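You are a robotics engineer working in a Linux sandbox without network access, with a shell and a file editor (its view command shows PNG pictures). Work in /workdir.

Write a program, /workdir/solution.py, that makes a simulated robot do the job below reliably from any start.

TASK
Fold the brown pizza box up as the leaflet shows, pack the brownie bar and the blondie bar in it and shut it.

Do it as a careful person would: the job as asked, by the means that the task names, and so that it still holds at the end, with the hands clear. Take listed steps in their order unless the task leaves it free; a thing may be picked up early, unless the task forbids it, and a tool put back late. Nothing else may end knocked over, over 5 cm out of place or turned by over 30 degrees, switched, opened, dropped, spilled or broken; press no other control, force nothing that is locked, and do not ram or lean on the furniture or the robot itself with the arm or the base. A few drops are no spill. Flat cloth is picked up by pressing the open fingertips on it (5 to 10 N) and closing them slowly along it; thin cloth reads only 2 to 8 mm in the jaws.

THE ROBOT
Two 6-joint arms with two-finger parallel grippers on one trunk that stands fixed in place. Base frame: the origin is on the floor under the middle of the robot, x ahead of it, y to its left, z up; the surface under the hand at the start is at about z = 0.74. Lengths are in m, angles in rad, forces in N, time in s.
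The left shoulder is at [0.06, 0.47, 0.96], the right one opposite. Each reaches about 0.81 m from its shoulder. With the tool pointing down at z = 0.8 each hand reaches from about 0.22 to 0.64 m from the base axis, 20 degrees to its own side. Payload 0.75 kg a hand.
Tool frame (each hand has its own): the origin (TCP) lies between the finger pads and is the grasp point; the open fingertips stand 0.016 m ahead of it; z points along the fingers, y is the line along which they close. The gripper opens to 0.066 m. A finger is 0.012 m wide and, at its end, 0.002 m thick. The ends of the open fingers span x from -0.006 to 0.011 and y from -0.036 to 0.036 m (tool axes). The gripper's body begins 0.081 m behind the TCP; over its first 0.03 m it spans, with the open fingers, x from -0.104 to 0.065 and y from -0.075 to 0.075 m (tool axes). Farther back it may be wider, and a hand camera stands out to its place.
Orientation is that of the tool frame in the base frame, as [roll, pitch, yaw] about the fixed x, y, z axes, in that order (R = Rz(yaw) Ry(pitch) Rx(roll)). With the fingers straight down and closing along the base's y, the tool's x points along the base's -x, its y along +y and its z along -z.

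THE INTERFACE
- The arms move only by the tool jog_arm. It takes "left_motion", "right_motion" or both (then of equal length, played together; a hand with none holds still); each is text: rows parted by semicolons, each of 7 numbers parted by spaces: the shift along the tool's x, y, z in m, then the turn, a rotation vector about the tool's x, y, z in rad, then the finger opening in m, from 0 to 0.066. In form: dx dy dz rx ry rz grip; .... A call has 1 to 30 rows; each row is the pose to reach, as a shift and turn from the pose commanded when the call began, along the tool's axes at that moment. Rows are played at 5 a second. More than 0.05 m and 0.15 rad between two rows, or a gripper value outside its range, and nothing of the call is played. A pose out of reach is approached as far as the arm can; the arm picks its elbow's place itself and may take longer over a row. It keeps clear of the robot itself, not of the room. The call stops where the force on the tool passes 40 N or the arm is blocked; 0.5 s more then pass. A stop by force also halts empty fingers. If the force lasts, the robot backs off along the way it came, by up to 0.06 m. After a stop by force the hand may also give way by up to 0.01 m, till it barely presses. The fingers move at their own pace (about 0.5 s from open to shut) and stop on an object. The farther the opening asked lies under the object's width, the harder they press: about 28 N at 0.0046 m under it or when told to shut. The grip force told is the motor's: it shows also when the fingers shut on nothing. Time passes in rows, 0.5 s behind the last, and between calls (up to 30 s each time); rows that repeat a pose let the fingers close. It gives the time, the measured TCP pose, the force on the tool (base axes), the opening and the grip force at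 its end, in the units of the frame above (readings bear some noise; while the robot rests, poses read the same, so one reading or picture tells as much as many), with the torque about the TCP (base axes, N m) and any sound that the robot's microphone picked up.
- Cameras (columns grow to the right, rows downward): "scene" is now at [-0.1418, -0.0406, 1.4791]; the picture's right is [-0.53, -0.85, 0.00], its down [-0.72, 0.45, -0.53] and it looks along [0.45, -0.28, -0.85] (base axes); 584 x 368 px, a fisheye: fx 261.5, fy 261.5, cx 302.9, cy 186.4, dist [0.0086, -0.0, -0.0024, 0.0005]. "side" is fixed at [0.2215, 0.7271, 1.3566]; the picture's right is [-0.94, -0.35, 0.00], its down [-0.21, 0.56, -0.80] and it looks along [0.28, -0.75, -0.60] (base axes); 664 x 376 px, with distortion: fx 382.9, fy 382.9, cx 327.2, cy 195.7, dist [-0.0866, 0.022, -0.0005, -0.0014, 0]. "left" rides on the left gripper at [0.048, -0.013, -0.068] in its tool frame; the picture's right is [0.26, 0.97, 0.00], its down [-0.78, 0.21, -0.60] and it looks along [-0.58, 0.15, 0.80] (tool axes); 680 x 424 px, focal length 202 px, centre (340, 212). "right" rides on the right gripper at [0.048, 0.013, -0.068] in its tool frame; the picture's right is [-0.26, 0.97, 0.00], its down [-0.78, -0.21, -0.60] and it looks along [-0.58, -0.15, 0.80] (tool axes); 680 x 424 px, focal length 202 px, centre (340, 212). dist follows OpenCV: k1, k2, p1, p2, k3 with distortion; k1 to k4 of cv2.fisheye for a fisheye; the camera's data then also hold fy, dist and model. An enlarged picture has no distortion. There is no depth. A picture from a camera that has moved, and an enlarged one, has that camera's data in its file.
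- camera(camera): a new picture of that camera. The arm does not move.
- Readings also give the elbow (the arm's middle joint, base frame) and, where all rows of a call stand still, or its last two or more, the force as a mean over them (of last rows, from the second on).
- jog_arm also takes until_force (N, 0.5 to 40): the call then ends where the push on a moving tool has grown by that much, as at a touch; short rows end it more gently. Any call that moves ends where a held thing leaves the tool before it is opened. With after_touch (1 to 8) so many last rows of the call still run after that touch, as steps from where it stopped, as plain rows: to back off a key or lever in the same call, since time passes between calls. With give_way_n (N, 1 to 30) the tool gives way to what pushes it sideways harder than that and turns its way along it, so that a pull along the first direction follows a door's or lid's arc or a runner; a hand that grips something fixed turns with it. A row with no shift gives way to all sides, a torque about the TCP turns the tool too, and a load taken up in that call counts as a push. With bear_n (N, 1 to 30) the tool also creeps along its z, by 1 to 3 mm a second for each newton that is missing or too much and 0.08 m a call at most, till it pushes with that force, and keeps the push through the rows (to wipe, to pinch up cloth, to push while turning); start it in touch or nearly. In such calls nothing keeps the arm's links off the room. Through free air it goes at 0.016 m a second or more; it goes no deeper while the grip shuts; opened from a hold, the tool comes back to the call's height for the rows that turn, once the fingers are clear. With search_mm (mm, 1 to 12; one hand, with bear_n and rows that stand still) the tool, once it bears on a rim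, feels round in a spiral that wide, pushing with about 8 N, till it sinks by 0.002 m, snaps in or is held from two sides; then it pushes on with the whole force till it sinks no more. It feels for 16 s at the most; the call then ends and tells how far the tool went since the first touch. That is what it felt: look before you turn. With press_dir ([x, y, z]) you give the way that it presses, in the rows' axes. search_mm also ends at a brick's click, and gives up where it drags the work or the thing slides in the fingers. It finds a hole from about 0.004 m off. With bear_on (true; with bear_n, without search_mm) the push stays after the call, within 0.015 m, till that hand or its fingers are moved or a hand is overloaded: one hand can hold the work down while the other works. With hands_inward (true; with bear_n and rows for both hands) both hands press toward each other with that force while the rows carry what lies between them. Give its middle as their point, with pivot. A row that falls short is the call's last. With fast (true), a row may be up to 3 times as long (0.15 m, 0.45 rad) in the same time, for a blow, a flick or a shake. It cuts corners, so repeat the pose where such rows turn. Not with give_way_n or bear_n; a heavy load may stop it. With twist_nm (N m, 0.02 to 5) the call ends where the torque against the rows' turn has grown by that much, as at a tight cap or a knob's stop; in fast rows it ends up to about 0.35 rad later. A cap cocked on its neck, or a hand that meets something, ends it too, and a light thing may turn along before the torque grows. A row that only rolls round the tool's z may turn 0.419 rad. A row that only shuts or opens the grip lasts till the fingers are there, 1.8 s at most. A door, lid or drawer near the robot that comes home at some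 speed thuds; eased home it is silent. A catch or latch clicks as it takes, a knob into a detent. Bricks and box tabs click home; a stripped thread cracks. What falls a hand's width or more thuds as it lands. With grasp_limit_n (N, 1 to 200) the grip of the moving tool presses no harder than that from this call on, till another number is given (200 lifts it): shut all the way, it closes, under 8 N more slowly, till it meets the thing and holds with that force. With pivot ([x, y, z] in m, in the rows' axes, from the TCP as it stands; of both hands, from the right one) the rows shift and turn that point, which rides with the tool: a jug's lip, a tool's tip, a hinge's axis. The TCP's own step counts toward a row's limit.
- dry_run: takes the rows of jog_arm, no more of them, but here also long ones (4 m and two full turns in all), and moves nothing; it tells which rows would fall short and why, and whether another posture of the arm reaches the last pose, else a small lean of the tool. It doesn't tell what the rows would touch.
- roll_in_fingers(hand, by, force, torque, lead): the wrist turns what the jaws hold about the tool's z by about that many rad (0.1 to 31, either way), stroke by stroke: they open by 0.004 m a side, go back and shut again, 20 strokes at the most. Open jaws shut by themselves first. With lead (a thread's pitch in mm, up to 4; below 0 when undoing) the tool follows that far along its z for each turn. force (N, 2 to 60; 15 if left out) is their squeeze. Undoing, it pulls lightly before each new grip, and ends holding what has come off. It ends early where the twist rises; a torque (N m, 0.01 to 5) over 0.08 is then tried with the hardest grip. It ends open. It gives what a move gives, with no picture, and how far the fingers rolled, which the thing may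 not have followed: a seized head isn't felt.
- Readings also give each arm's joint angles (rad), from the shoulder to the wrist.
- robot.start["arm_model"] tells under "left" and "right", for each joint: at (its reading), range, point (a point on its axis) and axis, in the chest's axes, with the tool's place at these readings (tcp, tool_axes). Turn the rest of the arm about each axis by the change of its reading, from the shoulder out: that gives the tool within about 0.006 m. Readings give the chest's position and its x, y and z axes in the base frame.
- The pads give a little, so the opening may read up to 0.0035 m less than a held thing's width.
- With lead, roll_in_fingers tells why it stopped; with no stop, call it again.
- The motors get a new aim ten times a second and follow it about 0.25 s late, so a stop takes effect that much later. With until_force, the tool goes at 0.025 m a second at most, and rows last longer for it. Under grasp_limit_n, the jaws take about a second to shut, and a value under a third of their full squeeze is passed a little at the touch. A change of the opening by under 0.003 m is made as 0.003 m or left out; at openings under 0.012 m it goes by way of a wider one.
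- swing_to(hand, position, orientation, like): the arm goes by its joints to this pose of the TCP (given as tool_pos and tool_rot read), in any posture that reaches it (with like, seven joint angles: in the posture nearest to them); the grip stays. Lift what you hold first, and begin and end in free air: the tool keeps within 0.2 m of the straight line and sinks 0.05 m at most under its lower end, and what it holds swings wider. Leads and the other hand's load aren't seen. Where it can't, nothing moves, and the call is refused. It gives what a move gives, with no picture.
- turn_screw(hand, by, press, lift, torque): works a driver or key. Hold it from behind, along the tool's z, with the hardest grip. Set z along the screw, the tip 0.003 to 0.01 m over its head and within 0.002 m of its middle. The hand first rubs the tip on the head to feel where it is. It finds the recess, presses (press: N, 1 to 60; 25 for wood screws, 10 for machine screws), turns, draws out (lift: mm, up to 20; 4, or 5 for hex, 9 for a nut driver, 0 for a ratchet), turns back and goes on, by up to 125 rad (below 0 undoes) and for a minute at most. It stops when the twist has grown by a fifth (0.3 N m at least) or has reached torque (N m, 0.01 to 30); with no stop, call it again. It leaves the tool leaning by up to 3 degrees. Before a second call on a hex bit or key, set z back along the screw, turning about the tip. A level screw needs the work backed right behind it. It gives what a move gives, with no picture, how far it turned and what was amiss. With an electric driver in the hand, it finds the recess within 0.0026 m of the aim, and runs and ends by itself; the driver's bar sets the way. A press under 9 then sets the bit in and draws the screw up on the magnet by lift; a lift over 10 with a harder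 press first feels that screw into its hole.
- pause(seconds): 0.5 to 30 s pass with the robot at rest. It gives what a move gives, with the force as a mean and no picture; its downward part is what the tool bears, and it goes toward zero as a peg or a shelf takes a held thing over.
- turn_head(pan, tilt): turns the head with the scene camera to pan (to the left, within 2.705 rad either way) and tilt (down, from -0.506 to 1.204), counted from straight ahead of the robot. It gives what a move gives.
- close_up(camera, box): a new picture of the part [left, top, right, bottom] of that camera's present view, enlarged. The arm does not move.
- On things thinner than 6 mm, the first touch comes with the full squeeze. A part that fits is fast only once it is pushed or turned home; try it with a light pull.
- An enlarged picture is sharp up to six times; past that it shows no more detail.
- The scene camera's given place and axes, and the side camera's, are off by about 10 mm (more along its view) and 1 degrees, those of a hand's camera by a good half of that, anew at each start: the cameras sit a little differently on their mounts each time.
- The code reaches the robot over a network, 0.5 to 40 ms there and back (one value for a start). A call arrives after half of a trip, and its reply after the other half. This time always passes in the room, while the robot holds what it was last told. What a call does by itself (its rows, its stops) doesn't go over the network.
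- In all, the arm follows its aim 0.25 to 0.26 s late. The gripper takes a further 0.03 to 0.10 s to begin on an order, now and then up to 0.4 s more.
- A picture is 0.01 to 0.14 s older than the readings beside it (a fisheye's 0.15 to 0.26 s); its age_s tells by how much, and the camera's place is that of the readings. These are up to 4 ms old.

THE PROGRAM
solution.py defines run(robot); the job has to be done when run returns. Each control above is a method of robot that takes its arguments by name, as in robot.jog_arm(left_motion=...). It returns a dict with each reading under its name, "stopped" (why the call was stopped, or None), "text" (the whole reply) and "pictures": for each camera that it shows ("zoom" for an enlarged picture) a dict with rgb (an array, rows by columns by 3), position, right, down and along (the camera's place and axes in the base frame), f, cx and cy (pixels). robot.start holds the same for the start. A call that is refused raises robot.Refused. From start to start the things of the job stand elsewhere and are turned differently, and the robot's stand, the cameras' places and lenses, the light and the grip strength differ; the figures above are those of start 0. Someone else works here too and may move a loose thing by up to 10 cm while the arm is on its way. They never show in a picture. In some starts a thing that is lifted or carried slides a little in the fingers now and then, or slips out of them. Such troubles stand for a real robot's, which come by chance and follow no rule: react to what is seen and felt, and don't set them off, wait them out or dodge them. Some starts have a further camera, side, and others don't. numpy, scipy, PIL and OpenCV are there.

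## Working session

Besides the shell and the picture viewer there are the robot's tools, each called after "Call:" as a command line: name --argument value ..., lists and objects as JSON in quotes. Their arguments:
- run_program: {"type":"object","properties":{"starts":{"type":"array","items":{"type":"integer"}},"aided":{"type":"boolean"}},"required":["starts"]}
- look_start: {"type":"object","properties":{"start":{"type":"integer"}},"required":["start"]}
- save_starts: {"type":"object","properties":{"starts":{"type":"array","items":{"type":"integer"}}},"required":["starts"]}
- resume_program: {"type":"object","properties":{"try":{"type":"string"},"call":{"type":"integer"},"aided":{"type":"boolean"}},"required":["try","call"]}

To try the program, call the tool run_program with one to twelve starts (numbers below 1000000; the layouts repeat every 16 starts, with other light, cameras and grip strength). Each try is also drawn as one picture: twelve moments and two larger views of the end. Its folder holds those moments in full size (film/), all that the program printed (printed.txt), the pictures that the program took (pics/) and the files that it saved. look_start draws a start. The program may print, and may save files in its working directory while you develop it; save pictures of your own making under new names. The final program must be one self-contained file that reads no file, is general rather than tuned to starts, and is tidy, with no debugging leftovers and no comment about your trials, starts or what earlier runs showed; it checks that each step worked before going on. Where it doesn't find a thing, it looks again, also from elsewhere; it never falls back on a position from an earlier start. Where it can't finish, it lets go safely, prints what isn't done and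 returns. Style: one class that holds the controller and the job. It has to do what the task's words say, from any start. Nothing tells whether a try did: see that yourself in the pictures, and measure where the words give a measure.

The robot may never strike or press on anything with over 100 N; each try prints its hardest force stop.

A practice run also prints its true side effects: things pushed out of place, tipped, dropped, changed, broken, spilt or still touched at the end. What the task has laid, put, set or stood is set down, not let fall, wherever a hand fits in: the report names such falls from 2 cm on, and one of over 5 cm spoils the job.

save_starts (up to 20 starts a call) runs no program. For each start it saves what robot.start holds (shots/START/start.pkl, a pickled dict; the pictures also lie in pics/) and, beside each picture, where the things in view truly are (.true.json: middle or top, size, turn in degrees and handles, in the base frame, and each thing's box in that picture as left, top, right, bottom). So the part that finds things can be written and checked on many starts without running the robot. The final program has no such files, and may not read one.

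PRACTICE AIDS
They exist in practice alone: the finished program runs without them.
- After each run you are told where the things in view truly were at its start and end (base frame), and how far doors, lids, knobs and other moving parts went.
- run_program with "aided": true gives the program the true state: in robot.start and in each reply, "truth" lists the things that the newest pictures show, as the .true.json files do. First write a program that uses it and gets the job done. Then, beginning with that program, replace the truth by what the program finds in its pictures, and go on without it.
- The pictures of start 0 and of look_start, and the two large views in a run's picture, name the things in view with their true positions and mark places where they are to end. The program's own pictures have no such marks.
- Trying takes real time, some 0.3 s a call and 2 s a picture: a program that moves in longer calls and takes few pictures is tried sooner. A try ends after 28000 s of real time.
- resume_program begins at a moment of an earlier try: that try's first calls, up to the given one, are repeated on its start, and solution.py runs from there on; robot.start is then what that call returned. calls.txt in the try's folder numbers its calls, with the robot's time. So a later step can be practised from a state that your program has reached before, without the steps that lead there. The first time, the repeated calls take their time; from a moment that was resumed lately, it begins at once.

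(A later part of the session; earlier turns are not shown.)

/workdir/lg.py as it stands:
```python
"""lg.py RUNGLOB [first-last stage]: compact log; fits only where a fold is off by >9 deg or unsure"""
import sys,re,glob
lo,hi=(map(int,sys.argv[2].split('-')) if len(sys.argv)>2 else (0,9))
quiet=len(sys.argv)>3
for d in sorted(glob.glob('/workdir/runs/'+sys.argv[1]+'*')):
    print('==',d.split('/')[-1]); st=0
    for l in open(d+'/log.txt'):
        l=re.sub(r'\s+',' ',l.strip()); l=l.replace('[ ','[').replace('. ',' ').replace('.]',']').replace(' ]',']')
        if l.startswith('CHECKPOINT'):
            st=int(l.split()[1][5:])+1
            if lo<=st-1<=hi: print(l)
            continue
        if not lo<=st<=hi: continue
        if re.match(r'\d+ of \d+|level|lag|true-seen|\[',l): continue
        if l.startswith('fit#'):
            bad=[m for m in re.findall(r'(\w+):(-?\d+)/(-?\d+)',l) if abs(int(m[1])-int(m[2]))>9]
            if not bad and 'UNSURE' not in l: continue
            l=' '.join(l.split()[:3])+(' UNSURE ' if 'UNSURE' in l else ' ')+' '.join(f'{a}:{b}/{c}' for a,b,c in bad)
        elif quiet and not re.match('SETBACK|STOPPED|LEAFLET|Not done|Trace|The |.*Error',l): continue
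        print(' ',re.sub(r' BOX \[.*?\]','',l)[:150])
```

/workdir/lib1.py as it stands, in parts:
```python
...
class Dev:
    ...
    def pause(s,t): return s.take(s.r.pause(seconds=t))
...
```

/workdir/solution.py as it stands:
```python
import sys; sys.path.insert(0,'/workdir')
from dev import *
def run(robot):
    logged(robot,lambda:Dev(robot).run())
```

View /workdir/tmp/a.png

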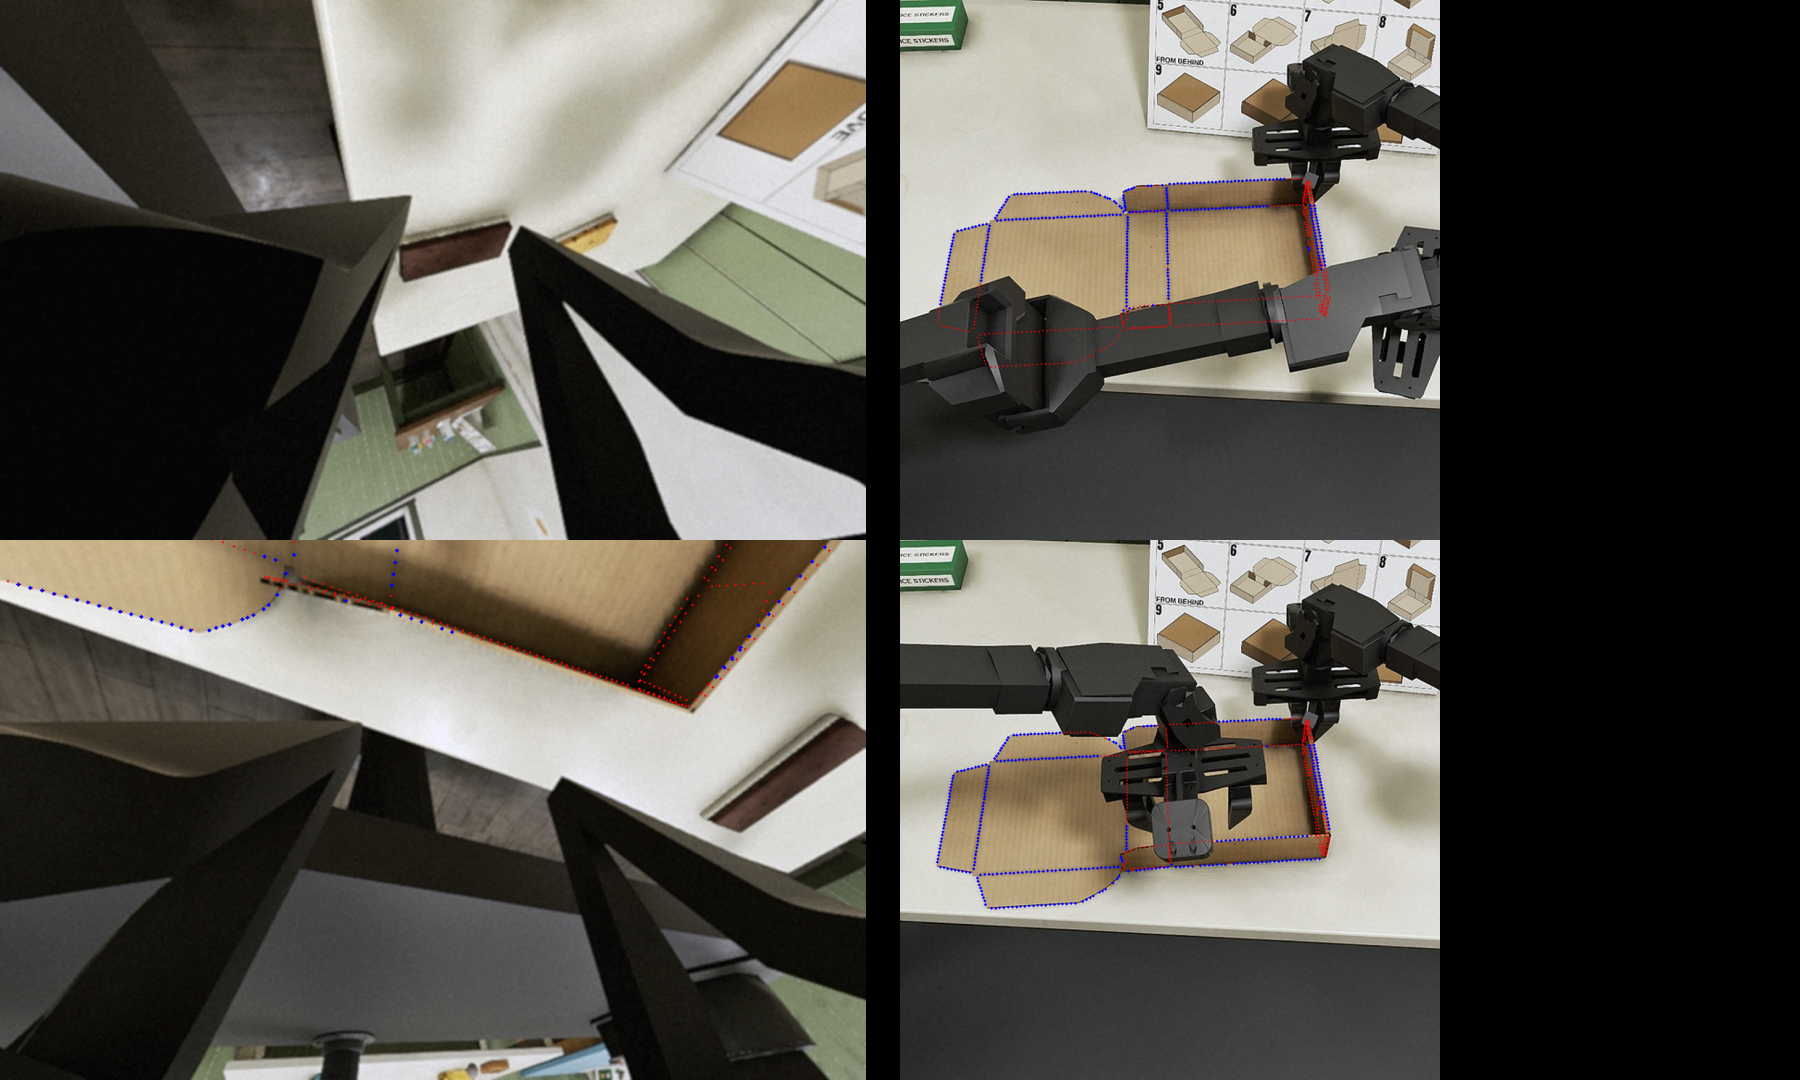

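```bash
cd /workdir && sed -n 160,186p runs/066_start65/calls.txt | cut -c1-260; awk '/pinch 4.9/,/CHECKPOINT stage3/' runs/066_start65/log.txt | cut -c1-420; grep -c "TEXT" runs/06[46]*/log.txt runs/05[24]*/log.txt | tr '\n' ' '
```

```text
160 319.1 s jog_arm
161 320.3 s jog_arm
162 323.9 s jog_arm
163 324.6 s jog_arm
164 329.1 s jog_arm
165 330.8 s jog_arm
166 332.3 s jog_arm
167 333.5 s jog_arm
168 333.5 s close_up
169 336.5 s jog_arm
170 336.5 s camera
171 338.5 s jog_arm
172 339.2 s jog_arm
173 339.2 s camera
174 343.8 s jog_arm
175 343.8 s close_up
176 348.0 s jog_arm
177 352.1 s jog_arm
178 352.8 s jog_arm
179 355.2 s jog_arm
180 356.4 s jog_arm
181 356.4 s camera
182 356.4 s close_up
183 361.6 s jog_arm
184 362.7 s jog_arm
185 367.2 s pause
186 371.5 s jog_arm
pinch 4.9 [ 55.6 -91.9  27.4] front=90 top=54 inner=126 FS=88 NS=88 BOX [10.9 -3.5  0.8]
TEXT ['left hand out of reach, approached as far as the arm can: row 1 (row 1: the arm would meet the other arm; short by 0.007 m and 0.017 rad)']
SOUND 164 heard: click, click
pressed 6.3 [-54.7 -87.9  56. ] top=91 inner=89 back=-1 BOX [12.9  0.5  0.7] TILT 1
TEXT ['left hand out of reach, approached as far as the arm can: row 4 (row 4: the arm would meet the other arm; short by 0.004 m and 0.0 rad)']
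TEXT ['left hand out of reach, approached as far as the arm can: row 1 (row 1: the arm would meet the other arm; short by 0.015 m and 0.105 rad)', 'right hand out of reach, approached as far as the arm can: row 1 (row 1: the arm would meet the other arm; short by 0.024 m and 0.017 rad)']
TEXT ["left hand out of reach, approached as far as the arm can: row 6 (row 6: the arm would meet the robot's body; short by 0.005 m and 0.017 rad)"]
TEXT ['left hand out of reach, approached as far as the arm can: row 7 (row 7: the arm would meet the other arm; short by 0.008 m and 0.017 rad)']
TEXT ['right hand out of reach, approached as far as the arm can: row 1 (row 1: the arm would meet the other arm; short by 0.029 m and 0.087 rad)']
  fit#175 lock_front 322/324  dbox [2.4 3.8 0.8] true-fit [10.4 -3.3 -0.2] front:89/90 top:88/90 inner:92/89 FS:89/89 FFE:91/90 NS:90/89 NFE:90/90 NBE:0/-4
CHECKPOINT stage3 call 175 t 343.8 cpu 21
runs/064_start48/log.txt:1 runs/064_start49/log.txt:9 runs/064_start50/log.txt:1 runs/064_start51/log.txt:0 runs/064_start52/log.txt:0 runs/064_start53/log.txt:0 runs/064_start54/log.txt:3 runs/064_start55/log.txt:0 runs/066_start64/log.txt:0 runs/066_start65/log.txt:10 runs/066_start66/log.txt:0 runs/066_start67/log.txt:0 runs/066_start69/log.txt:0 runs/066_start72/log.txt:0 runs/066_start73/log.txt:0 runs/066_start75/log.txt:0 runs/066_start76/log.txt:0 runs/066_start77/log.txt:0 runs/066_start78/log.txt:2 runs/066_start79/log.txt:0 runs/052_start16/log.txt:0 runs/052_start19/log.txt:0 runs/052_start22/log.txt:0 runs/052_start24/log.txt:0 runs/052_start25/log.txt:0 runs/052_start28/log.txt:0 runs/052_start29/log.txt:0 runs/052_start30/log.txt:0 runs/054_start19/log.txt:0 runs/054_start30/log.txt:0 runs/054_start35/log.txt:0 runs/054_start37/log.txt:0 runs/054_start39/log.txt:0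 runs/054_start41/log.txt:0 runs/054_start44/log.txt:0 runs/054_start46/log.txt:0 
```

```bash
cd /workdir && grep -h "TEXT" runs/06[456]*/log.txt runs/05[24]*/log.txt | sed -E 's/row [0-9]+//g; s/[0-9.]+ m and [0-9.]+ rad//' | cut -c1-150 | sort | uniq -c | sort -rn | head -20; ls runs/066_start65/pics | head -100 | tr '\n' ' '
```

```text
     11 TEXT ['left hand out of reach, approached as far as the arm can:  (: the arm would meet the other arm; short by )']
      4 TEXT ['left hand out of reach, approached as far as the arm can:  (: the arm is stretched; short by )']
      3 TEXT ['right hand out of reach, approached as far as the arm can:  (: the arm would meet the other arm; short by )']
      2 TEXT ['left hand out of reach, approached as far as the arm can:  (: joint 6 at its end (1 is at the shoulder); short by )']
      2 TEXT ['left hand out of reach, approached as far as the arm can:  (: joint 2 at its end (1 is at the shoulder); short by )']
      1 TEXT ['right hand out of reach, approached as far as the arm can:  (: joint 2 at its end (1 is at the shoulder); short by )']
      1 TEXT ['left hand out of reach, approached as far as the arm can:  (: the arm would meet the other arm; short by )', 'right hand out of reach, approach
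      1 TEXT ['left hand out of reach, approached as far as the arm can:  (: joint 3 at its end (1 is at the shoulder); short by )']
      1 TEXT ["right hand out of reach, approached as far as the arm can:  (: the arm would meet the robot's body; short by )"]
      1 TEXT ["left hand out of reach, approached as far as the arm can:  (: the arm would meet the robot's body; short by )"]
      1 TEXT ["left hand out of reach, approached as far as the arm can:  (: the arm can't take that pose from this posture; short by )"]
000_left.json 000_left.png 000_right.json 000_right.png 000_scene.json 000_scene.png 000_side.json 000_side.png 005_scene.json 005_scene.png 007_left.json 007_left.png 010_left.json 010_left.png 012_left.json 012_left.png 015_left.json 015_left.png 017_left.json 017_left.png 019_left.json 019_left.png 023_right.json 023_right.png 026_right.json 026_right.png 028_right.json 028_right.png 031_right.json 031_right.png 033_right.json 033_right.png 035_right.json 035_right.png 038_zoom.json 038_zoom.png 043_scene.json 043_scene.png 047_scene.json 047_scene.png 061_zoom.json 061_zoom.png 064_left.json 064_left.png 068_right.json 068_right.png 070_zoom.json 070_zoom.png 077_right.json 077_right.png 078_zoom.json 078_zoom.png 086_right.json 086_right.png 087_zoom.json 087_zoom.png 094_left.json 094_left.png 095_zoom.json 095_zoom.png 102_left.json 102_left.png 103_zoom.json 103_zoom.png 108_left.json 108_left.png 109_zoom.json 109_zoom.png 118_left.json 118_left.png 119_zoom.json 119_zoom.png 125_right.json 125_right.png 126_zoom.json 126_zoom.png 134_right.json 134_right.png 135_zoom.json 135_zoom.png 139_right.json 139_right.png 140_zoom.json 140_zoom.png 146_right.json 146_right.png 147_zoom.json 147_zoom.png 149_right.json 149_right.png 150_zoom.json 150_zoom.png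 156_right.json 156_right.png 157_zoom.json 157_zoom.png 160_right.json 160_right.png 161_zoom.json 161_zoom.png 
```

```bash
cd /workdir && for f in runs/06[456]*/log.txt runs/05[0-6]*/log.txt; do awk -v f=$f '/CHECKPOINT/{st=$2} /^TEXT/{gsub(/out of reach, approached as far as the arm can: /,""); print substr(f,6,12), "after", st, "|", substr(prev,1,28), "|", substr($0,7,125); next} {prev=$0}' $f; done | head -60; grep -l "out of reach" runs/0[2-4]*/printed.txt | tr '\n' ' '
```

```text
064_start48/ after stage0 | HIGH 160 pry/pry_side left [ | "right hand row 18 (row 18: the arm would meet the robot's body; short by 0.003 m and 0.0 rad)"]
064_start49/ after stage2 | pressed 6.3 [-54.7 -87.   54 | 'left hand row 3 (row 3: the arm would meet the other arm; short by 0.004 m and 0.0 rad)']
064_start49/ after stage2 | pressed 6.3 [-54.7 -87.   54 | 'left hand row 2 (row 2: the arm would meet the other arm; short by 0.009 m and 0.07 rad)']
064_start49/ after stage2 | pressed 6.3 [-54.7 -87.   54 | 'left hand row 6 (row 6: joint 2 at its end (1 is at the shoulder); short by 0.005 m and 0.017 rad)']
064_start49/ after stage2 | pressed 6.3 [-54.7 -87.   54 | 'left hand row 9 (row 9: the arm would meet the other arm; short by 0.01 m and 0.035 rad)']
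064_start49/ after stage2 | pressed 6.3 [-54.7 -87.   54 | 'right hand row 2 (row 2: the arm would meet the other arm; short by 0.022 m and 0.07 rad)']
064_start49/ after stage2 | pressed 6.3 [-54.7 -87.   54 | 'right hand row 1 (row 1: the arm would meet the other arm; short by 0.009 m and 0.0 rad)']
064_start49/ after stage3 | CHECKPOINT stage3 call 164 t | 'left hand row 1 (row 1: the arm would meet the other arm; short by 0.024 m and 0.14 rad)']
064_start49/ after stage3 | CHECKPOINT stage3 call 164 t | 'right hand row 1 (row 1: joint 2 at its end (1 is at the shoulder); short by 0.025 m and 0.017 rad)']
064_start49/ after stage3 | CHECKPOINT stage3 call 164 t | 'left hand row 10 (row 10: the arm is stretched; short by 0.004 m and 0.052 rad)']
064_start50/ after stage7 | pressed err [-0.8  0.  -0.8] | "left hand row 10 (row 10: the arm can't take that pose from this posture; short by 0.007 m and 0.052 rad)"]
064_start54/ after stage2 | pinch 5.0 [ 54.9 -93.   15.6 | 'left hand row 1 (row 1: the arm would meet the other arm; short by 0.01 m and 0.017 rad)']
064_start54/ after stage2 | pressed 6.3 [-53.7 -89.8  55 | 'left hand row 3 (row 3: the arm would meet the other arm; short by 0.007 m and 0.0 rad)']
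064_start54/ after stage2 | pressed 6.3 [-53.7 -89.8  55 | 'left hand row 8 (row 8: the arm is stretched; short by 0.01 m and 0.035 rad)']
065_start62/ after stage2 | pressed 6.4 [-54.8 -87.4  55 | 'left hand row 3 (row 3: the arm would meet the other arm; short by 0.016 m and 0.017 rad)']
065_start62/ after stage2 | pressed 6.4 [-54.8 -87.4  55 | 'left hand row 8 (row 8: joint 3 at its end (1 is at the shoulder); short by 0.027 m and 0.07 rad)']
066_start65/ after stage2 | pinch 4.9 [ 55.6 -91.9  27.4 | 'left hand row 1 (row 1: the arm would meet the other arm; short by 0.007 m and 0.017 rad)']
066_start65/ after stage2 | pressed 6.3 [-54.7 -87.9  56 | 'left hand row 4 (row 4: the arm would meet the other arm; short by 0.004 m and 0.0 rad)']
066_start65/ after stage2 | pressed 6.3 [-54.7 -87.9  56 | 'left hand row 1 (row 1: the arm would meet the other arm; short by 0.015 m and 0.105 rad)', 'right hand row 1 (row 1: the ar
066_start65/ after stage2 | pressed 6.3 [-54.7 -87.9  56 | "left hand row 6 (row 6: the arm would meet the robot's body; short by 0.005 m and 0.017 rad)"]
066_start65/ after stage2 | pressed 6.3 [-54.7 -87.9  56 | 'left hand row 7 (row 7: the arm would meet the other arm; short by 0.008 m and 0.017 rad)']
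066_start65/ after stage2 | pressed 6.3 [-54.7 -87.9  56 | 'right hand row 1 (row 1: the arm would meet the other arm; short by 0.029 m and 0.087 rad)']
066_start65/ after stage3 | CHECKPOINT stage3 call 175 t | 'left hand row 3 (row 3: the arm is stretched; short by 0.008 m and 0.052 rad)']
066_start65/ after stage3 | CHECKPOINT stage3 call 175 t | 'left hand row 3 (row 3: joint 2 at its end (1 is at the shoulder); short by 0.005 m and 0.087 rad)']
066_start65/ after stage3 |   fit#182 hover 324/332  dbo | 'left hand row 22 (row 22: joint 6 at its end (1 is at the shoulder); short by 0.011 m and 0.105 rad)']
066_start65/ after stage3 |   fit#182 hover 324/332  dbo | 'left hand row 2 (row 2: joint 6 at its end (1 is at the shoulder); short by 0.008 m and 0.087 rad)']
066_start78/ after stage2 | pressed 6.5 [-54.2 -89.   55 | 'left hand row 3 (row 3: the arm would meet the other arm; short by 0.012 m and 0.017 rad)']
066_start78/ after stage2 | pressed 6.5 [-54.2 -89.   55 | 'left hand row 8 (row 8: the arm is stretched; short by 0.026 m and 0.087 rad)']
050_start1/l after stage2 | pressed 6.3 [-54.4 -86.9  54 | 'left hand row 4 (row 4: the arm would meet the other arm; short by 0.012 m and 0.0 rad)']
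050_start1/l after stage2 | pressed 6.3 [-54.4 -86.9  54 | 'left hand row 1 (row 1: the arm would meet the other arm; short by 0.014 m and 0.105 rad)', 'right hand row 1 (row 1: the ar
050_start1/l after stage2 | pressed 6.3 [-54.4 -86.9  54 | "left hand row 6 (row 6: the arm would meet the robot's body; short by 0.005 m and 0.017 rad)"]
050_start1/l after stage2 | pressed 6.3 [-54.4 -86.9  54 | 'right hand row 2 (row 2: joint 2 at its end (1 is at the shoulder); short by 0.016 m and 0.052 rad)']
050_start14/ after stage2 | pinch 5.3 [ 58.1 -92.2  35.6 | 'left hand row 14 (row 14: the arm would meet the other arm; short by 0.006 m and 0.0 rad)']
050_start14/ after stage2 | pinch 5.3 [ 58.1 -92.2  35.6 | 'left hand row 1 (row 1: the arm would meet the other arm; short by 0.005 m and 0.0 rad)']
runs/047_start0/printed.txt runs/047_start5/printed.txt runs/047_start9/printed.txt 
```

```bash
cd /workdir && cat mock.py mk.sh
```

```text
"""kinematic dry run of solution.py: python3 mock.py START [STATE]"""
import sys,pickle,runpy,json,glob
from job import *
def cloud(q,sg,g=66,fingers=True):
    P,R,_=forward(q,sg)
    def bx(lo,hi,st=14): return np.stack(np.meshgrid(*[np.linspace(a,b,int((b-a)/st)+2) for a,b in zip(lo,hi)]),-1).reshape(-1,3)
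    pts=[bx((-104,-22,-135),(0,22,-81)),bx((-35,-75,-135),(35,75,-81)),bx((-25,-30,-200),(25,30,-135)),bx((35,-28 if sg>0 else -2,-100),(66,2 if sg>0 else 28,-64))]
    if fingers: pts+=[np.array([((6.2+.206*t if x>0 else -3.3-.377*t),k*(g/2+y*(2.9+t*.435)),16-t) for t in range(0,97,6) for x in(-1,1) for y in(0,1)]) for k in(-1,1)]
    return np.vstack(pts)@R.T+P
W={}
class Mock:
    mock=True
    class Refused(Exception): pass
    def __init__(s,n):
        s.start=pickle.load(open(f'/workdir/shots/{n%16}/start.pkl','rb'))
        s.start['truth']=[t for f in glob.glob(f'/workdir/shots/{n%16}/pics/*.true.json') for t in json.load(open(f))['things']]
        s.n=n%16; s.st=dict(s.start,text=''); s.t=0; s.cmd={}; s.calls=0
    def put(s,h,q,g=None):
        sg=1 if h=='left' else -1
        s.cmd[h]=q; P,Q,_=forward(q+JOINT_SAG,sg); s.st=dict(s.st)
        s.st[h+'_tool_pos']=P/1000; s.st[h+'_tool_rot']=Rotation.from_matrix(Q).as_euler('xyz'); s.st[h+'_joint angles']=np.insert(q+JOINT_SAG,2,0)
        if g is not None: s.st[h+'_grip_width']=g
    def jog_arm(s,**k):
        from dev import where
        s.calls+=1; path={}
        for h,sg in(('left',1),('right',-1)):
            if h+'_motion' not in k: continue
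            q=s.cmd.get(h,np.delete(s.st[h+'_joint angles'],2)-JOINT_SAG); p,R,_=forward(q,sg); pr=np.zeros(7)
            rows=k[h+'_motion'].split(';')
            for row in rows:
                x=np.array(row.split(),float)
                assert np.linalg.norm(x[:3]-pr[:3])<.05 and np.linalg.norm(spin_of(spin(pr[3:6]).T@spin(x[3:6])))<.15,'row too long'
                pr=x; P,Q=p+R@x[:3]*1000,R@spin(x[3:6]); q2=inverse(P,Q,sg,q)
                if abs(q2-q).max()>.45: print('FAST JOINT',h,np.round(q2-q,2),where())
                if abs(q2[4])<.2 or q2[2]<.42: print('WARN posture',h,(q2[[2,4]]*100).round(),where())
                q=q2; path.setdefault(h,[]).append((q+JOINT_SAG,x[6]*1000))
            s.put(h,q,x[6])
        from scipy.spatial import cKDTree
        a,b=map(np.array,{3:((365,622),(600,275)),9:((240,640),(495,378)),14:((350,535),(657,249))}.get(s.n,((595,380),(595,-320))))
        w=unit(b-a); nrm=np.array([-w[1],w[0]]); L=cKDTree([(*(a+(b-a)*i+nrm*.5*z),740+z) for i in np.linspace(0,1,50) for z in range(0,266,8)])
        def warn(kind,d,limit,i,extra=''):
            key=kind+' '+where()
            if d<limit and d<W.get(key,(999,))[0]: W[key]=(d,f'call {s.calls} row {i}',*[forward(Q[k][0],1-2*k)[0].round() for k in(0,1)],extra)
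        for i in range(len(rows)):
            Q=[path[h][i] if h in path else (np.delete(s.st[h+'_joint angles'],2),s.st[h+'_grip_width']*1000) for h in('left','right')]
            C=[cloud(q,1-2*k,g) for k,(q,g) in enumerate(Q)]
            d,j=cKDTree(C[0]).query(C[1]); m=d.argmin(); F=[forward(Q[k][0],1-2*k) for k in(0,1)]
            warn('hands',d[m],22,i,[((P-F[k][0])@F[k][1]).round() for k,P in enumerate((C[0][j[m]],C[1][m]))])
            for k,A in enumerate(C):
                d=np.hypot(np.maximum(A[:,0]-180,0),np.maximum(A[:,2]-833,0)); warn('plate',d.min(),15,i,((A[d.argmin()]-F[k][0])@F[k][1]).round())
                d=L.query(A)[0]; warn('leaflet',d.min(),25,i,((A[d.argmin()]-F[k][0])@F[k][1]).round())
                q=Q[k][0]; sg=1-2*k; el=np.array([60,470*sg,960])+spin(-sg*q[0]*Z)@spin(q[1]*V)@(60,0,300)
                warn('leaflet-arm',L.query(np.linspace(el,F[k][0]-200*F[k][1][:,2],15))[0].min()-40,25,i)
        s.t+=len(rows)*.2+.5; s.st['clock']=s.t; s.st['stopped']=None; return s.st
    def __getattr__(s,n):
        def f(**k):
            s.t+=k.get('seconds',0); s.calls+=1; return s.st
        return f
if __name__=='__main__':
    import io,contextlib,os
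    P=np.array(os.environ.get('PERT','0 0 0').split(),float); WALL_WORK+=P; LID_WORK+=P
    m=Mock(int(sys.argv[1])); f=io.StringIO(); os.chdir('/workdir/tmp')
    try:
        with contextlib.redirect_stdout(f): runpy.run_path('/workdir/solution.py')['run'](m)
    finally: print(*list({(l[:12],l.split()[-1]):l for l in f.getvalue().split('\n') if 'FAST' in l or 'WARN' in l or 'REACH' in l or 'SETBACK' in l or 'Not done' in l}.values())[:40],*[' '.join(map(str,(k,round(v[0]),*v[1:]))).replace('array','').replace(' ','',0) for k,v in W.items()],'time %.0f calls %d'%(m.t,m.calls),sep='\n')
#!/bin/bash
cd /workdir; printf '%s\n' "$@" | xargs -P2 -I{} sh -c 'python3 mock.py {} 2>&1 | tr -s " " > tmp/m{}.txt'
for n in "$@"; do echo "== $n"; grep -v "fold_ear 1[0-9] \|press_tabs.* 1[0-9] \|pry.* [3-9] call\|pry.* 1[0-9] call\|right flap\|\[407.7\|\[420.2" tmp/m$n.txt; done
```

```bash
cd /workdir; python3 lg.py 066_start66 6-9 | cut -c1-130 | awk '!s[$0]++' | head -70
```

```text
== 066_start66
  peak err [-2.5 -0.5 -1.3] back=28 lid=4 flap=-20 FBE=88 NBE=86 NW=100
  peak err [-0.4 -0.5 -2.6] lid=0 flap=-22 NW=153
  peak err [-3.2 -3.9 2] lid=-7 flap=-14 FW=100 NW=91
  fit#280 pinch_fold 538/631 FW:33/52
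  fit#283 hover 560/667 FW:33/52
  peak err [-0.8 -0.2 2] back=24 lid=-3 flap=-4 FW=146
  peak err [1.9 6.4 3.9] lid=-0 flap=114 FW=87
CHECKPOINT stage6 call 297 t 662.0 cpu 36
  blondie 0.96 [450 -324 2] lid=-2 flap=65
  brownie 0.86 [306 -320 10]
  brownie 0.87 [307.5 -323 10.5]
  brownie 0.84 [307.5 -323 10.5]
  gripped 0.0452 2.3 err [2.3 1 12]
  down err [1.7 -1 9.3]
  brownie 0.92 [399.9 13.3 10.5]
  packed [2 43.6 0] 0
  blondie 0.96 [450 -324 2]
  blondie 0.94 [450 -327 1.5]
  blondie 0.92 [451.5 -327 0]
  gripped 0.0496 4.3 err [-3.4 -1.4 6.6]
  down err [-0.9 1.1 8.4]
  blondie 0.96 [412.9 -57.9 12]
  packed [2.6 -27.6 0] 2
CHECKPOINT stage7 call 360 t 745.8 cpu 38
  peak err [-0.9 -0.3 -0.2] lid=-7 flap=-0 FW=147
  fit#368 pinch_fold 541/674 flap:64/17
  wings err [0.2 1.8 -0.3] back=90 lid=48 flap=21 FBE=90 FW=88 NBE=90
  landed err [2.2 0.1 2.1] lid=75 flap=27
  backed [-0.6 97.6 37.1]
  tucked err [1.1 4.6 6.1] lid=89 flap=4
  pressed err [2.9 2.6 6.7] flap=36
  fit#393 shut 297/371 flap:86/26
  ajar 41 back=85 lid=63 flap=26
  SETBACK the lid does not stay shut
  box 0.96 [394 -32 3.7]
  landed err [2.1 -0.1 0.6] back=90 lid=71
  backed [-0 96.8 37.1] lid=70
  tucked err [1.3 3.3 6.5] lid=89 flap=4
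  pressed err [2.2 2.1 6.4] flap=28
  fit#430 shut 275/355 flap:77/22
  ajar 34 back=85 lid=64 flap=22
  box 0.96 [394 -44 3.6]
  landed err [1.6 0.5 0.6] lid=74
  backed [-1.6 97 37.2] back=90 lid=70
  tucked err [1 4.1 6.1] lid=89 flap=3
  pressed err [2 2.7 6.9] inner=92 flap=37
  fit#470 shut 277/345 flap:86/26
  ajar 36 back=85 lid=65 flap=26
  box 0.97 [394 -60 3]
  landed err [1.7 0.5 0.8] back=86 lid=74
  backed [-0 95.8 37.3] back=90 lid=70
  tucked err [1.4 3.3 6.3] lid=89 flap=4
  HIGH 498 tuck_flap/shut right [-7 -4 32] [0 0 0]
  pressed err [2.3 2.2 7] flap=36
  fit#510 shut 266/348 flap:71/28
  ajar 38 back=85 lid=65 flap=28
  box 0.96 [394 -80 4.7]
  fit#525 find_anew 230/280 flap:62/28
  landed err [2.2 0.5 2.1] back=86 lid=77
  backed [-0.7 96.7 37] back=90 lid=73
  tucked err [2.1 4.9 6] lid=89 flap=1
  pressed err [2.4 3.4 6.7] lid=88 flap=33
  fit#547 shut 281/357 flap:73/25
  ajar 39 back=85 lid=65 flap=25
  Not done (the lid does not stay shut): shutting the lid
```

```bash
cd /workdir && python3 lg.py 066_start78 0-0 | cut -c1-130 | head -40; python3 lg.py 066_start78 3-9 | cut -c1-130 | awk '!s[$0]++' | grep -v "^  HIGH" | head -70
```

```text
== 066_start78
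  box 0.56 [290 164 40]
  adjusted 4.9 [6, 6]
  brownie 0.87 [466 -56 58]
  gap 0
  brownie 0.94 [470.5 -56 55.5]
  brownie 0.91 [470.5 -56 55.5]
  gripped 0.045 2.3 err [-3 -0.2 3.3]
  brownie 0.54 [596.5 -218.5 28.5]
  gap 50
  brownie 0.54 [595 -215.5 30]
  brownie 0.53 [595 -215.5 28.5]
  gripped 0.0262 2.9 err [-3.6 2 3.8]
  brownie 0.54 [595 -217 36]
  brownie 0.53 [599.5 -223 28.5]
  brownie 0.53 [596.5 -218.5 22.5]
  brownie 0.54 [595 -215.5 34.5]
  brownie 0.53 [593.5 -215.5 36]
  brownie 0.53 [598 -221.5 28.5]
  brownie 0.54 [596.5 -220 22.5]
  brownie 0.54 [599.5 -223 28.5]
  gripped 0.0262 3.2 err [-0.4 -1.3 6]
  brownie 0.55 [599.5 -226 31.5]
  brownie 0.54 [598 -223 28.5]
  gripped 0.0256 3.9 err [-3.1 -1.9 6.8]
  SETBACK the brownie bar could not be picked up
  box 0.60 [306 180 39.8]
  adjusted 3.8 [6, 6]
  brownie 0.57 [602 -224 34]
  gap 63
  blondie 0.95 [590 168 66]
  gap 6
  hold 14 [-2 3 20] [50.2 86 4.3]
  hold 14 [-4 -7 16] [-0.6 -132.1 4.2]
  adjusted 3.6 [6, 6]
CHECKPOINT stage0 call 187 t 268.2 cpu 21
== 066_start78
  caught err [-2.5 0.3 0.7]
  lift err [0 1.1 1.8] top=14 inner=15
  scoop err [-6.3 9.6 0.2] top=-1 inner=6 FFE=104
  caught err [-1.2 0.2 0.5]
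  lift err [0.7 13.7 10.3] top=13 inner=38
  scoop err [-2.2 1.6 0.2] front=9 inner=48
  fit#285 pry 612/675 inner:5/21
  caught err [-3 5.5 0.7]
  lift err [-21.1 42.7 -2.9] front=17 top=12 inner=49 back=2 FS=79 FFE=116 NS=81 TILT 2
  scoop err [-4.1 3.9 -0.7] top=9 inner=44 FFE=89 TILT 2
  front up [1.1 -97.8 72.3] front=74 inner=41 FS=78 FFE=86 NS=77 NFE=86
  roll 42 err [-2.2 9 9.2] front=84 top=12 inner=80 FS=81 FFE=88 NS=81 NFE=88
  back front=47 top=3 inner=41 FFE=80 NFE=80
  roll 33 err [-1.9 10.7 11.7] front=85 top=10 inner=97 FS=84 FFE=89 NS=84 NFE=89
  pinch 4.9 [55 -92.8 28.8] front=90 top=53 inner=126 FS=88 NS=88
  SOUND 310 heard: click, click
  pressed 6.5 [-54.2 -89 55] top=90 inner=91 back=-1
  TEXT ['left hand out of reach, approached as far as the arm can: row 3 (row 3: the arm would meet the other arm; short by 0.012 
  TEXT ['left hand out of reach, approached as far as the arm can: row 8 (row 8: the arm is stretched; short by 0.026 m and 0.087 
CHECKPOINT stage3 call 321 t 567.4 cpu 39
  peak err [1.8 -0.8 -0.3] NBE=149
  peak err [7.8 5 4.1] top=87 inner=93 FBE=152 NS=90 NBE=86
CHECKPOINT stage4 call 349 t 642.8 cpu 41
  firmed [3 2 27] [-0.4 -92.3 54.2] top=89 inner=92
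  hold 21 [-1 -3 22] [-0.3 -19.1 2.5]
  caught err [-0.5 -0.6 -0.1]
  up err [-5.1 -3.3 -3.6] flap=8
  caught err [1 5.9 -0.3]
  up err [-5.1 -1.3 -5.2] back=12 lid=30 flap=31
  pinched [-0.1 336.7 34.5] back=0 lid=7 flap=40
  held [2.1 69.5 249.9] back=90 flap=-17 FBE=90 NBE=90
CHECKPOINT stage5 call 402 t 757.5 cpu 49
  peak err [-3.5 -0.7 0.3] back=28 lid=4 flap=-22 FBE=88 NBE=86 NW=100
  peak err [0.4 1.6 -2] lid=-5 NW=153
  peak err [-3.7 -1.7 1.3] flap=-5 FW=99 NW=91
  peak err [-1.3 -1.1 0.3] flap=-14 FW=152
  peak err [1.8 1.7 2.7] top=87 lid=0 flap=113 FW=91
CHECKPOINT stage6 call 443 t 869.7 cpu 53
  blondie 0.94 [598 164 66] back=26 lid=-2 flap=64
  brownie 0.59 [606 -228 34]
  brownie 0.52 [604.5 -231 31.5]
  brownie 0.51 [598.5 -225 33]
  gripped 0.0256 4.1 err [1.7 -0.2 8]
  brownie 0.53 [597 -223.5 42]
  brownie 0.52 [598.5 -226.5 36]
  gripped 0.0256 4.2 err [-4.2 1.8 5.6]
  brownie 0.53 [598.5 -223.5 31.5]
  brownie 0.53 [597 -222 31.5]
  gripped 0.0255 4.4 err [-0.5 2.5 7.8]
  brownie 0.53 [600 -222 34.5]
  brownie 0.51 [598.5 -217.5 31.5]
  gripped 0.0266 2.7 err [-3.1 0.3 4.6]
  brownie 0.53 [597 -216 42]
  brownie 0.51 [595.5 -213 27]
  brownie 0.54 [595.5 -214.5 33]
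  brownie 0.52 [595.5 -217.5 42]
  gripped 0.0258 4.3 err [-2.4 -1.9 4.3]
  SETBACK the brownie bar could not be picked up
  box 0.90 [406 -40 6]
  blondie 0.95 [598 164 66]
  brownie 0.48 [590 -208 46]
  brownie 0.47 [594 -208 34]
  brownie 0.49 [594 -208 42]
  SETBACK the brownie bar is nowhere to be seen
  brownie 0.47 [598 -212 46]
  brownie 0.47 [590 -208 46]
  brownie 0.44 [598 -216 42]
  box 0.91 [406 -40 6]
  brownie 0.48 [594 -208 46]
```

```bash
cd /workdir && awk '/adjusted 4.9/,/SETBACK/' runs/066_start78/log.txt | cut -c1-200 | head -24; sed -n 38,75p runs/066_start78/calls.txt | tr '\n' ';'; ls runs/066_start78/pics | grep png | sed -n 18,34p | tr '\n' ' '; cat runs/066_start78/printed.txt | head -20 | cut -c1-400; cat tile.py
```

```text
adjusted 4.9 [6, 6] 
371 of 380 [0. 0. 0.] 
   [-0.2 -0.6  0.9 -1.3  1.8 -2.3] [ 3.3 -2.2 -9. ] [ 0.6 -0.1  0.2]
   [-0.6 -0.8  1.1  2.6 -0.8 -1.1] [-1.4 -3.2  5.8] [0.1 0.4 0.1]
brownie 0.87 [466. -56.  58.] 
gap 0 
brownie 0.94 [470.5 -56.   55.5] 
brownie 0.91 [470.5 -56.   55.5] 
gripped 0.045 2.3 err [-3.  -0.2  3.3] 
brownie 0.54 [ 596.5 -218.5   28.5] 
gap 50 
brownie 0.54 [ 595.  -215.5   30. ] 
brownie 0.53 [ 595.  -215.5   28.5] 
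gripped 0.0262 2.9 err [-3.6  2.   3.8] 
brownie 0.54 [ 595. -217.   36.] 
brownie 0.53 [ 599.5 -223.    28.5] 
brownie 0.53 [ 596.5 -218.5   22.5] 
brownie 0.54 [ 595.  -215.5   34.5] 
brownie 0.53 [ 593.5 -215.5   36. ] 
brownie 0.53 [ 598.  -221.5   28.5] 
brownie 0.54 [ 596.5 -220.    22.5] 
brownie 0.54 [ 599.5 -223.    28.5] 
gripped 0.0262 3.2 err [-0.4 -1.3  6. ] 
brownie 0.55 [ 599.5 -226.    31.5] 
38 53.1 s camera;39 54.6 s jog_arm;40 55.4 s jog_arm;41 55.4 s camera;42 57.1 s jog_arm;43 57.8 s jog_arm;44 58.6 s jog_arm;45 61.7 s jog_arm;46 63.3 s jog_arm;47 66.4 s jog_arm;48 67.1 s jog_arm;49 68.6 s jog_arm;50 70.2 s jog_arm;51 70.3 s camera;52 74.6 s jog_arm;53 78.3 s jog_arm;54 79.0 s jog_arm;55 79.1 s camera;56 80.6 s jog_arm;57 81.3 s jog_arm;58 81.3 s camera;59 83.1 s jog_arm;60 83.8 s jog_arm;61 84.5 s jog_arm;62 89.4 s jog_arm;63 92.3 s jog_arm;64 92.3 s camera;65 93.9 s jog_arm;66 94.6 s jog_arm;67 94.6 s camera;68 97.1 s jog_arm;69 97.1 s camera;70 98.7 s jog_arm;71 99.5 s jog_arm;72 99.5 s camera;73 102.0 s jog_arm;74 102.7 s jog_arm;75 102.8 s camera;038_zoom.png 043_scene.png 046_right.png 050_right.png 062_right.png 067_right.png 071_right.png 078_right.png 082_right.png 084_right.png 087_right.png 091_right.png 094_right.png 098_right.png 101_right.png 107_right.png 110_right.png 6 setbacks Not done (the brownie bar is nowhere to be seen): packing the bars, shutting the lid
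import sys,cv2,numpy as np,os
def tile(files,out='tmp/a.png',cols=3,w=640,h=None):
    ims=[]
    for f in files:
        im=cv2.imread(f) if isinstance(f,str) else f
        hh=h or int(w*0.62)
        k=min(w/im.shape[1],hh/im.shape[0])
        im=cv2.resize(im,None,fx=k,fy=k,interpolation=cv2.INTER_AREA if k<1 else cv2.INTER_CUBIC)
        c=np.zeros((hh,w,3),np.uint8); c[:min(hh,im.shape[0]),:min(w,im.shape[1])]=im[:hh,:w]
        if isinstance(f,str): cv2.putText(c,os.path.basename(f)[:-4],(4,16),0,.55,(0,0,255),2)
        ims.append(c)
    while len(ims)%cols: ims.append(ims[0]*0)
    cv2.imwrite(out,np.vstack([np.hstack(ims[i:i+cols]) for i in range(0,len(ims),cols)]))
if __name__=='__main__':
    tile(sys.argv[3:],cols=int(sys.argv[1]),w=int(sys.argv[2]))
```

```bash
cd /workdir && P=runs/066_start78/pics; python3 tile.py 2 680 $P/050_right.png $P/062_right.png $P/067_right.png $P/071_right.png
```

```text
(no output)
```

View /workdir/tmp/a.png

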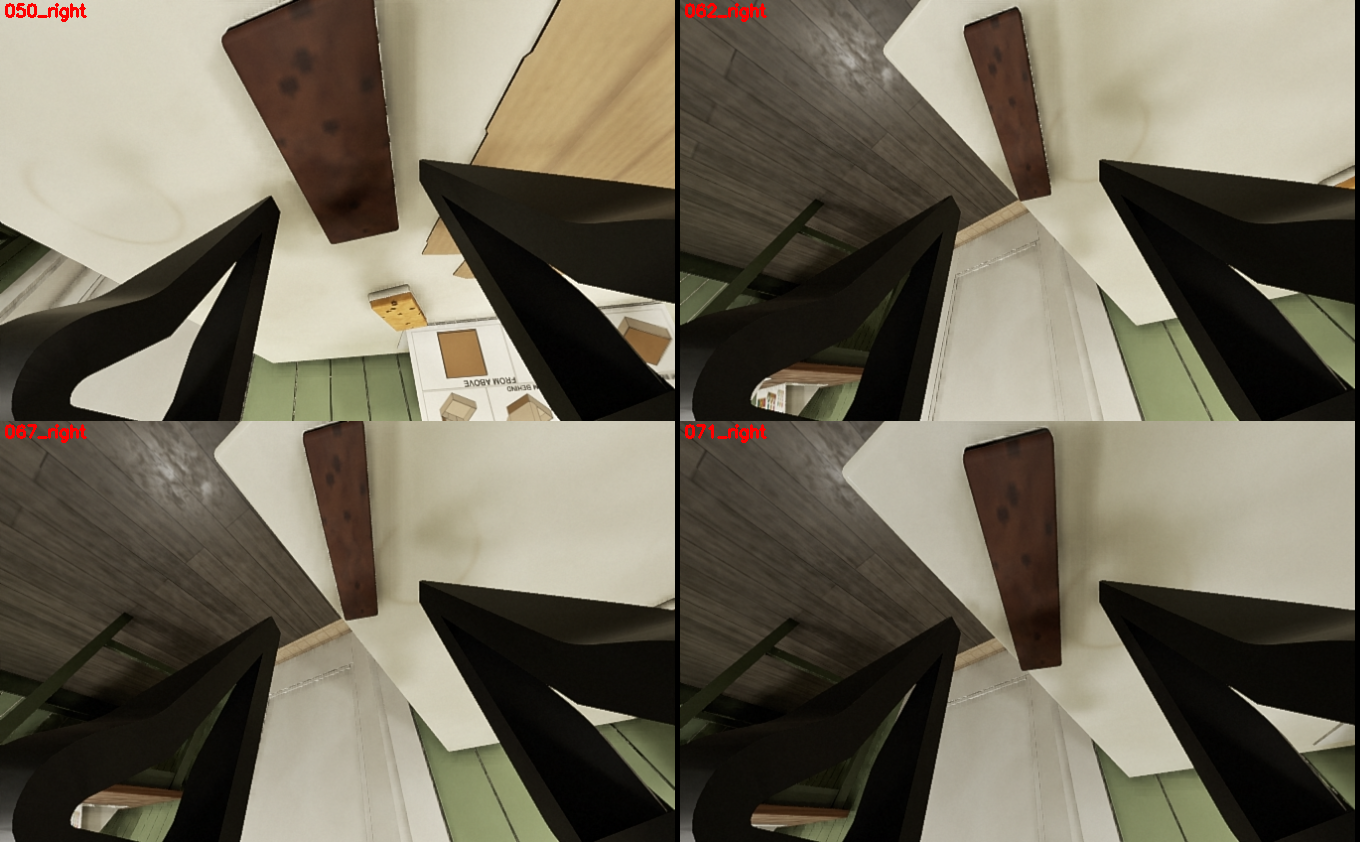

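```bash
cd /workdir && cat > solution.py <<'EOF'
def run(robot):
    r=robot.start
    print({k:r[k] for k in r if k.startswith('right') and 'joint' not in k}, r.get('stopped'))
    for i in range(3):
        r=robot.pause(seconds=0.5); print(r['right_grip_width'],r['right_grip_force'])
    r=robot.camera(camera='right')
    print([t for t in r['truth'] if 'brownie' in t['name']])
EOF
```

```text
(no output)
```

Call:
resume_program --try "066_start78" --call 47 --aided true

```text
start 78: the program ran to its end; ended at 70 s after 4 calls; force stops 0; side effects: bake brownie is still touched; bake brownie does not stay where it was left; picture: runs/067_start78/film.png
truly, at the start (base frame, m): brown pizza box middle [0.31, 0.174, 0.741], turned 39.0 degrees; brownie bar middle [0.471, -0.06, 0.75], turned 56.0 degrees; brown pizza box inside top [0.31, 0.175, 0.742], turned 39.0 degrees; blondie bar middle [0.6, 0.16, 0.75], turned 66.0 degrees; brown pizza box right back ear middle [0.325, 0.341, 0.741], turned to 0.0 degrees (shut 90.0, open 0.0); brown pizza box right side middle [0.401, 0.248, 0.741], turned to 0.0 degrees (shut 90.0, open 0.0); leaflet middle [0.569, 0.463, 0.873], turned -43.0 degrees; brown pizza box left front ear middle [0.297, 0.006, 0.741], turned to -0.0 degrees (shut 90.0, open 0.0); brown pizza box right lid wing middle [0.241, 0.429, 0.741], turned to 0.0 degrees (shut 90.0, open 0.0); brown pizza box back wall middle [0.234, 0.267, 0.741], turned to -0.0 degrees (shut 90.0, open 0.0); brown pizza box inner wall middle [0.423, 0.037, 0.741], turned to -0.0 degrees (shut 90.0, open 0.0); brown pizza box wall top middle [0.405, 0.058, 0.741], turned to -0.0 degrees (shut 90.0, open 0.0); brown pizza box front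 wall middle [0.387, 0.08, 0.741], turned to -0.0 degrees (shut 90.0, open 0.0); brown pizza box lid middle [0.16, 0.358, 0.741], turned to 0.0 degrees (shut 90.0, open 0.0); brown pizza box left side middle [0.22, 0.1, 0.741], turned to 0.0 degrees (shut 90.0, open 0.0); brown pizza box right front ear middle [0.478, 0.154, 0.741], turned to -0.0 degrees (shut 90.0, open 0.0)
truly, at the end (base frame, m): brown pizza box middle [0.31, 0.174, 0.741], turned 39.0 degrees; brownie bar middle [0.592, -0.216, 0.816], turned 26.0 degrees; brown pizza box inside top [0.31, 0.175, 0.742], turned 39.0 degrees; blondie bar middle [0.6, 0.16, 0.75], turned 66.0 degrees; brown pizza box right back ear middle [0.325, 0.341, 0.741], turned to 0.0 degrees (shut 90.0, open 0.0); brown pizza box right side middle [0.401, 0.248, 0.741], turned to 0.0 degrees (shut 90.0, open 0.0); brown pizza box back wall middle [0.234, 0.267, 0.741], turned to -0.0 degrees (shut 90.0, open 0.0); brown pizza box right lid wing middle [0.241, 0.429, 0.741], turned to 0.0 degrees (shut 90.0, open 0.0); brown pizza box inner wall middle [0.423, 0.037, 0.741], turned to -0.0 degrees (shut 90.0, open 0.0); brown pizza box lid middle [0.16, 0.358, 0.741], turned to 0.0 degrees (shut 90.0, open 0.0); leaflet middle [0.569, 0.463, 0.873], turned -43.0 degrees; brown pizza box wall top middle [0.405, 0.058, 0.741], turned to -0.0 degrees (shut 90.0, open 0.0); brown pizza box right front ear middle [0.478, 0.154, 0.741], turned to -0.0 degrees (shut 90.0, open 0.0); brown pizza box left back ear middle [0.144, 0.193, 0.741], turned to 0.0 degrees (shut 90.0, open 0.0); brown pizza box front wall middle [0.387, 0.08, 0.741], turned to -0.0 degrees (shut 90.0, open 0.0); brown pizza box left side middle [0.22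, 0.1, 0.741], turned to 0.0 degrees (shut 90.0, open 0.0)
truly, parts that move: brown pizza box right back ear turns from 90 (shut) to 0 (open) degrees: 0 at the start, 0 to 0 on the way, 0 at the end; brown pizza box right side turns from 90 (shut) to 0 (open) degrees: 0 at the start, 0 to 0 on the way, 0 at the end; brown pizza box left front ear turns from 90 (shut) to 0 (open) degrees: -0 at the start, -0 to -0 on the way, -0 at the end; brown pizza box right lid wing turns from 90 (shut) to 0 (open) degrees: 0 at the start, 0 to 0 on the way, 0 at the end; brown pizza box back wall turns from 90 (shut) to 0 (open) degrees: -0 at the start, -0 to -0 on the way, -0 at the end; brown pizza box inner wall turns from 90 (shut) to 0 (open) degrees: -0 at the start, -0 to -0 on the way, -0 at the end; brown pizza box wall top turns from 90 (shut) to 0 (open) degrees: -0 at the start, -0 to -0 on the way, -0 at the end; brown pizza box front wall turns from 90 (shut) to 0 (open) degrees: -0 at the start, -0 to -0 on the way, -0 at the end
{'right_tool_pos': [0.589, -0.2155, 0.8239], 'right_tool_rot': [-3.101, 0.153, -2.679], 'right_force': [0.6, 0.2, 1.8], 'right_torque': [-0.03, 0.08, 0.04], 'right_grip_width': 0.045, 'right_grip_force': 2.5, 'right_elbow': [0.301, -0.3499, 1.1059]} None
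0.045 2.6
0.045 2.3
0.045 2.5
[{'name': 'brownie bar', 'centre': [0.592, -0.216, 0.816], 'size': [0.121, 0.051, 0.02], 'yaw': 26.0, 'tilt': 1, 'foot_top_z': [0.805, 0.827]}]
```

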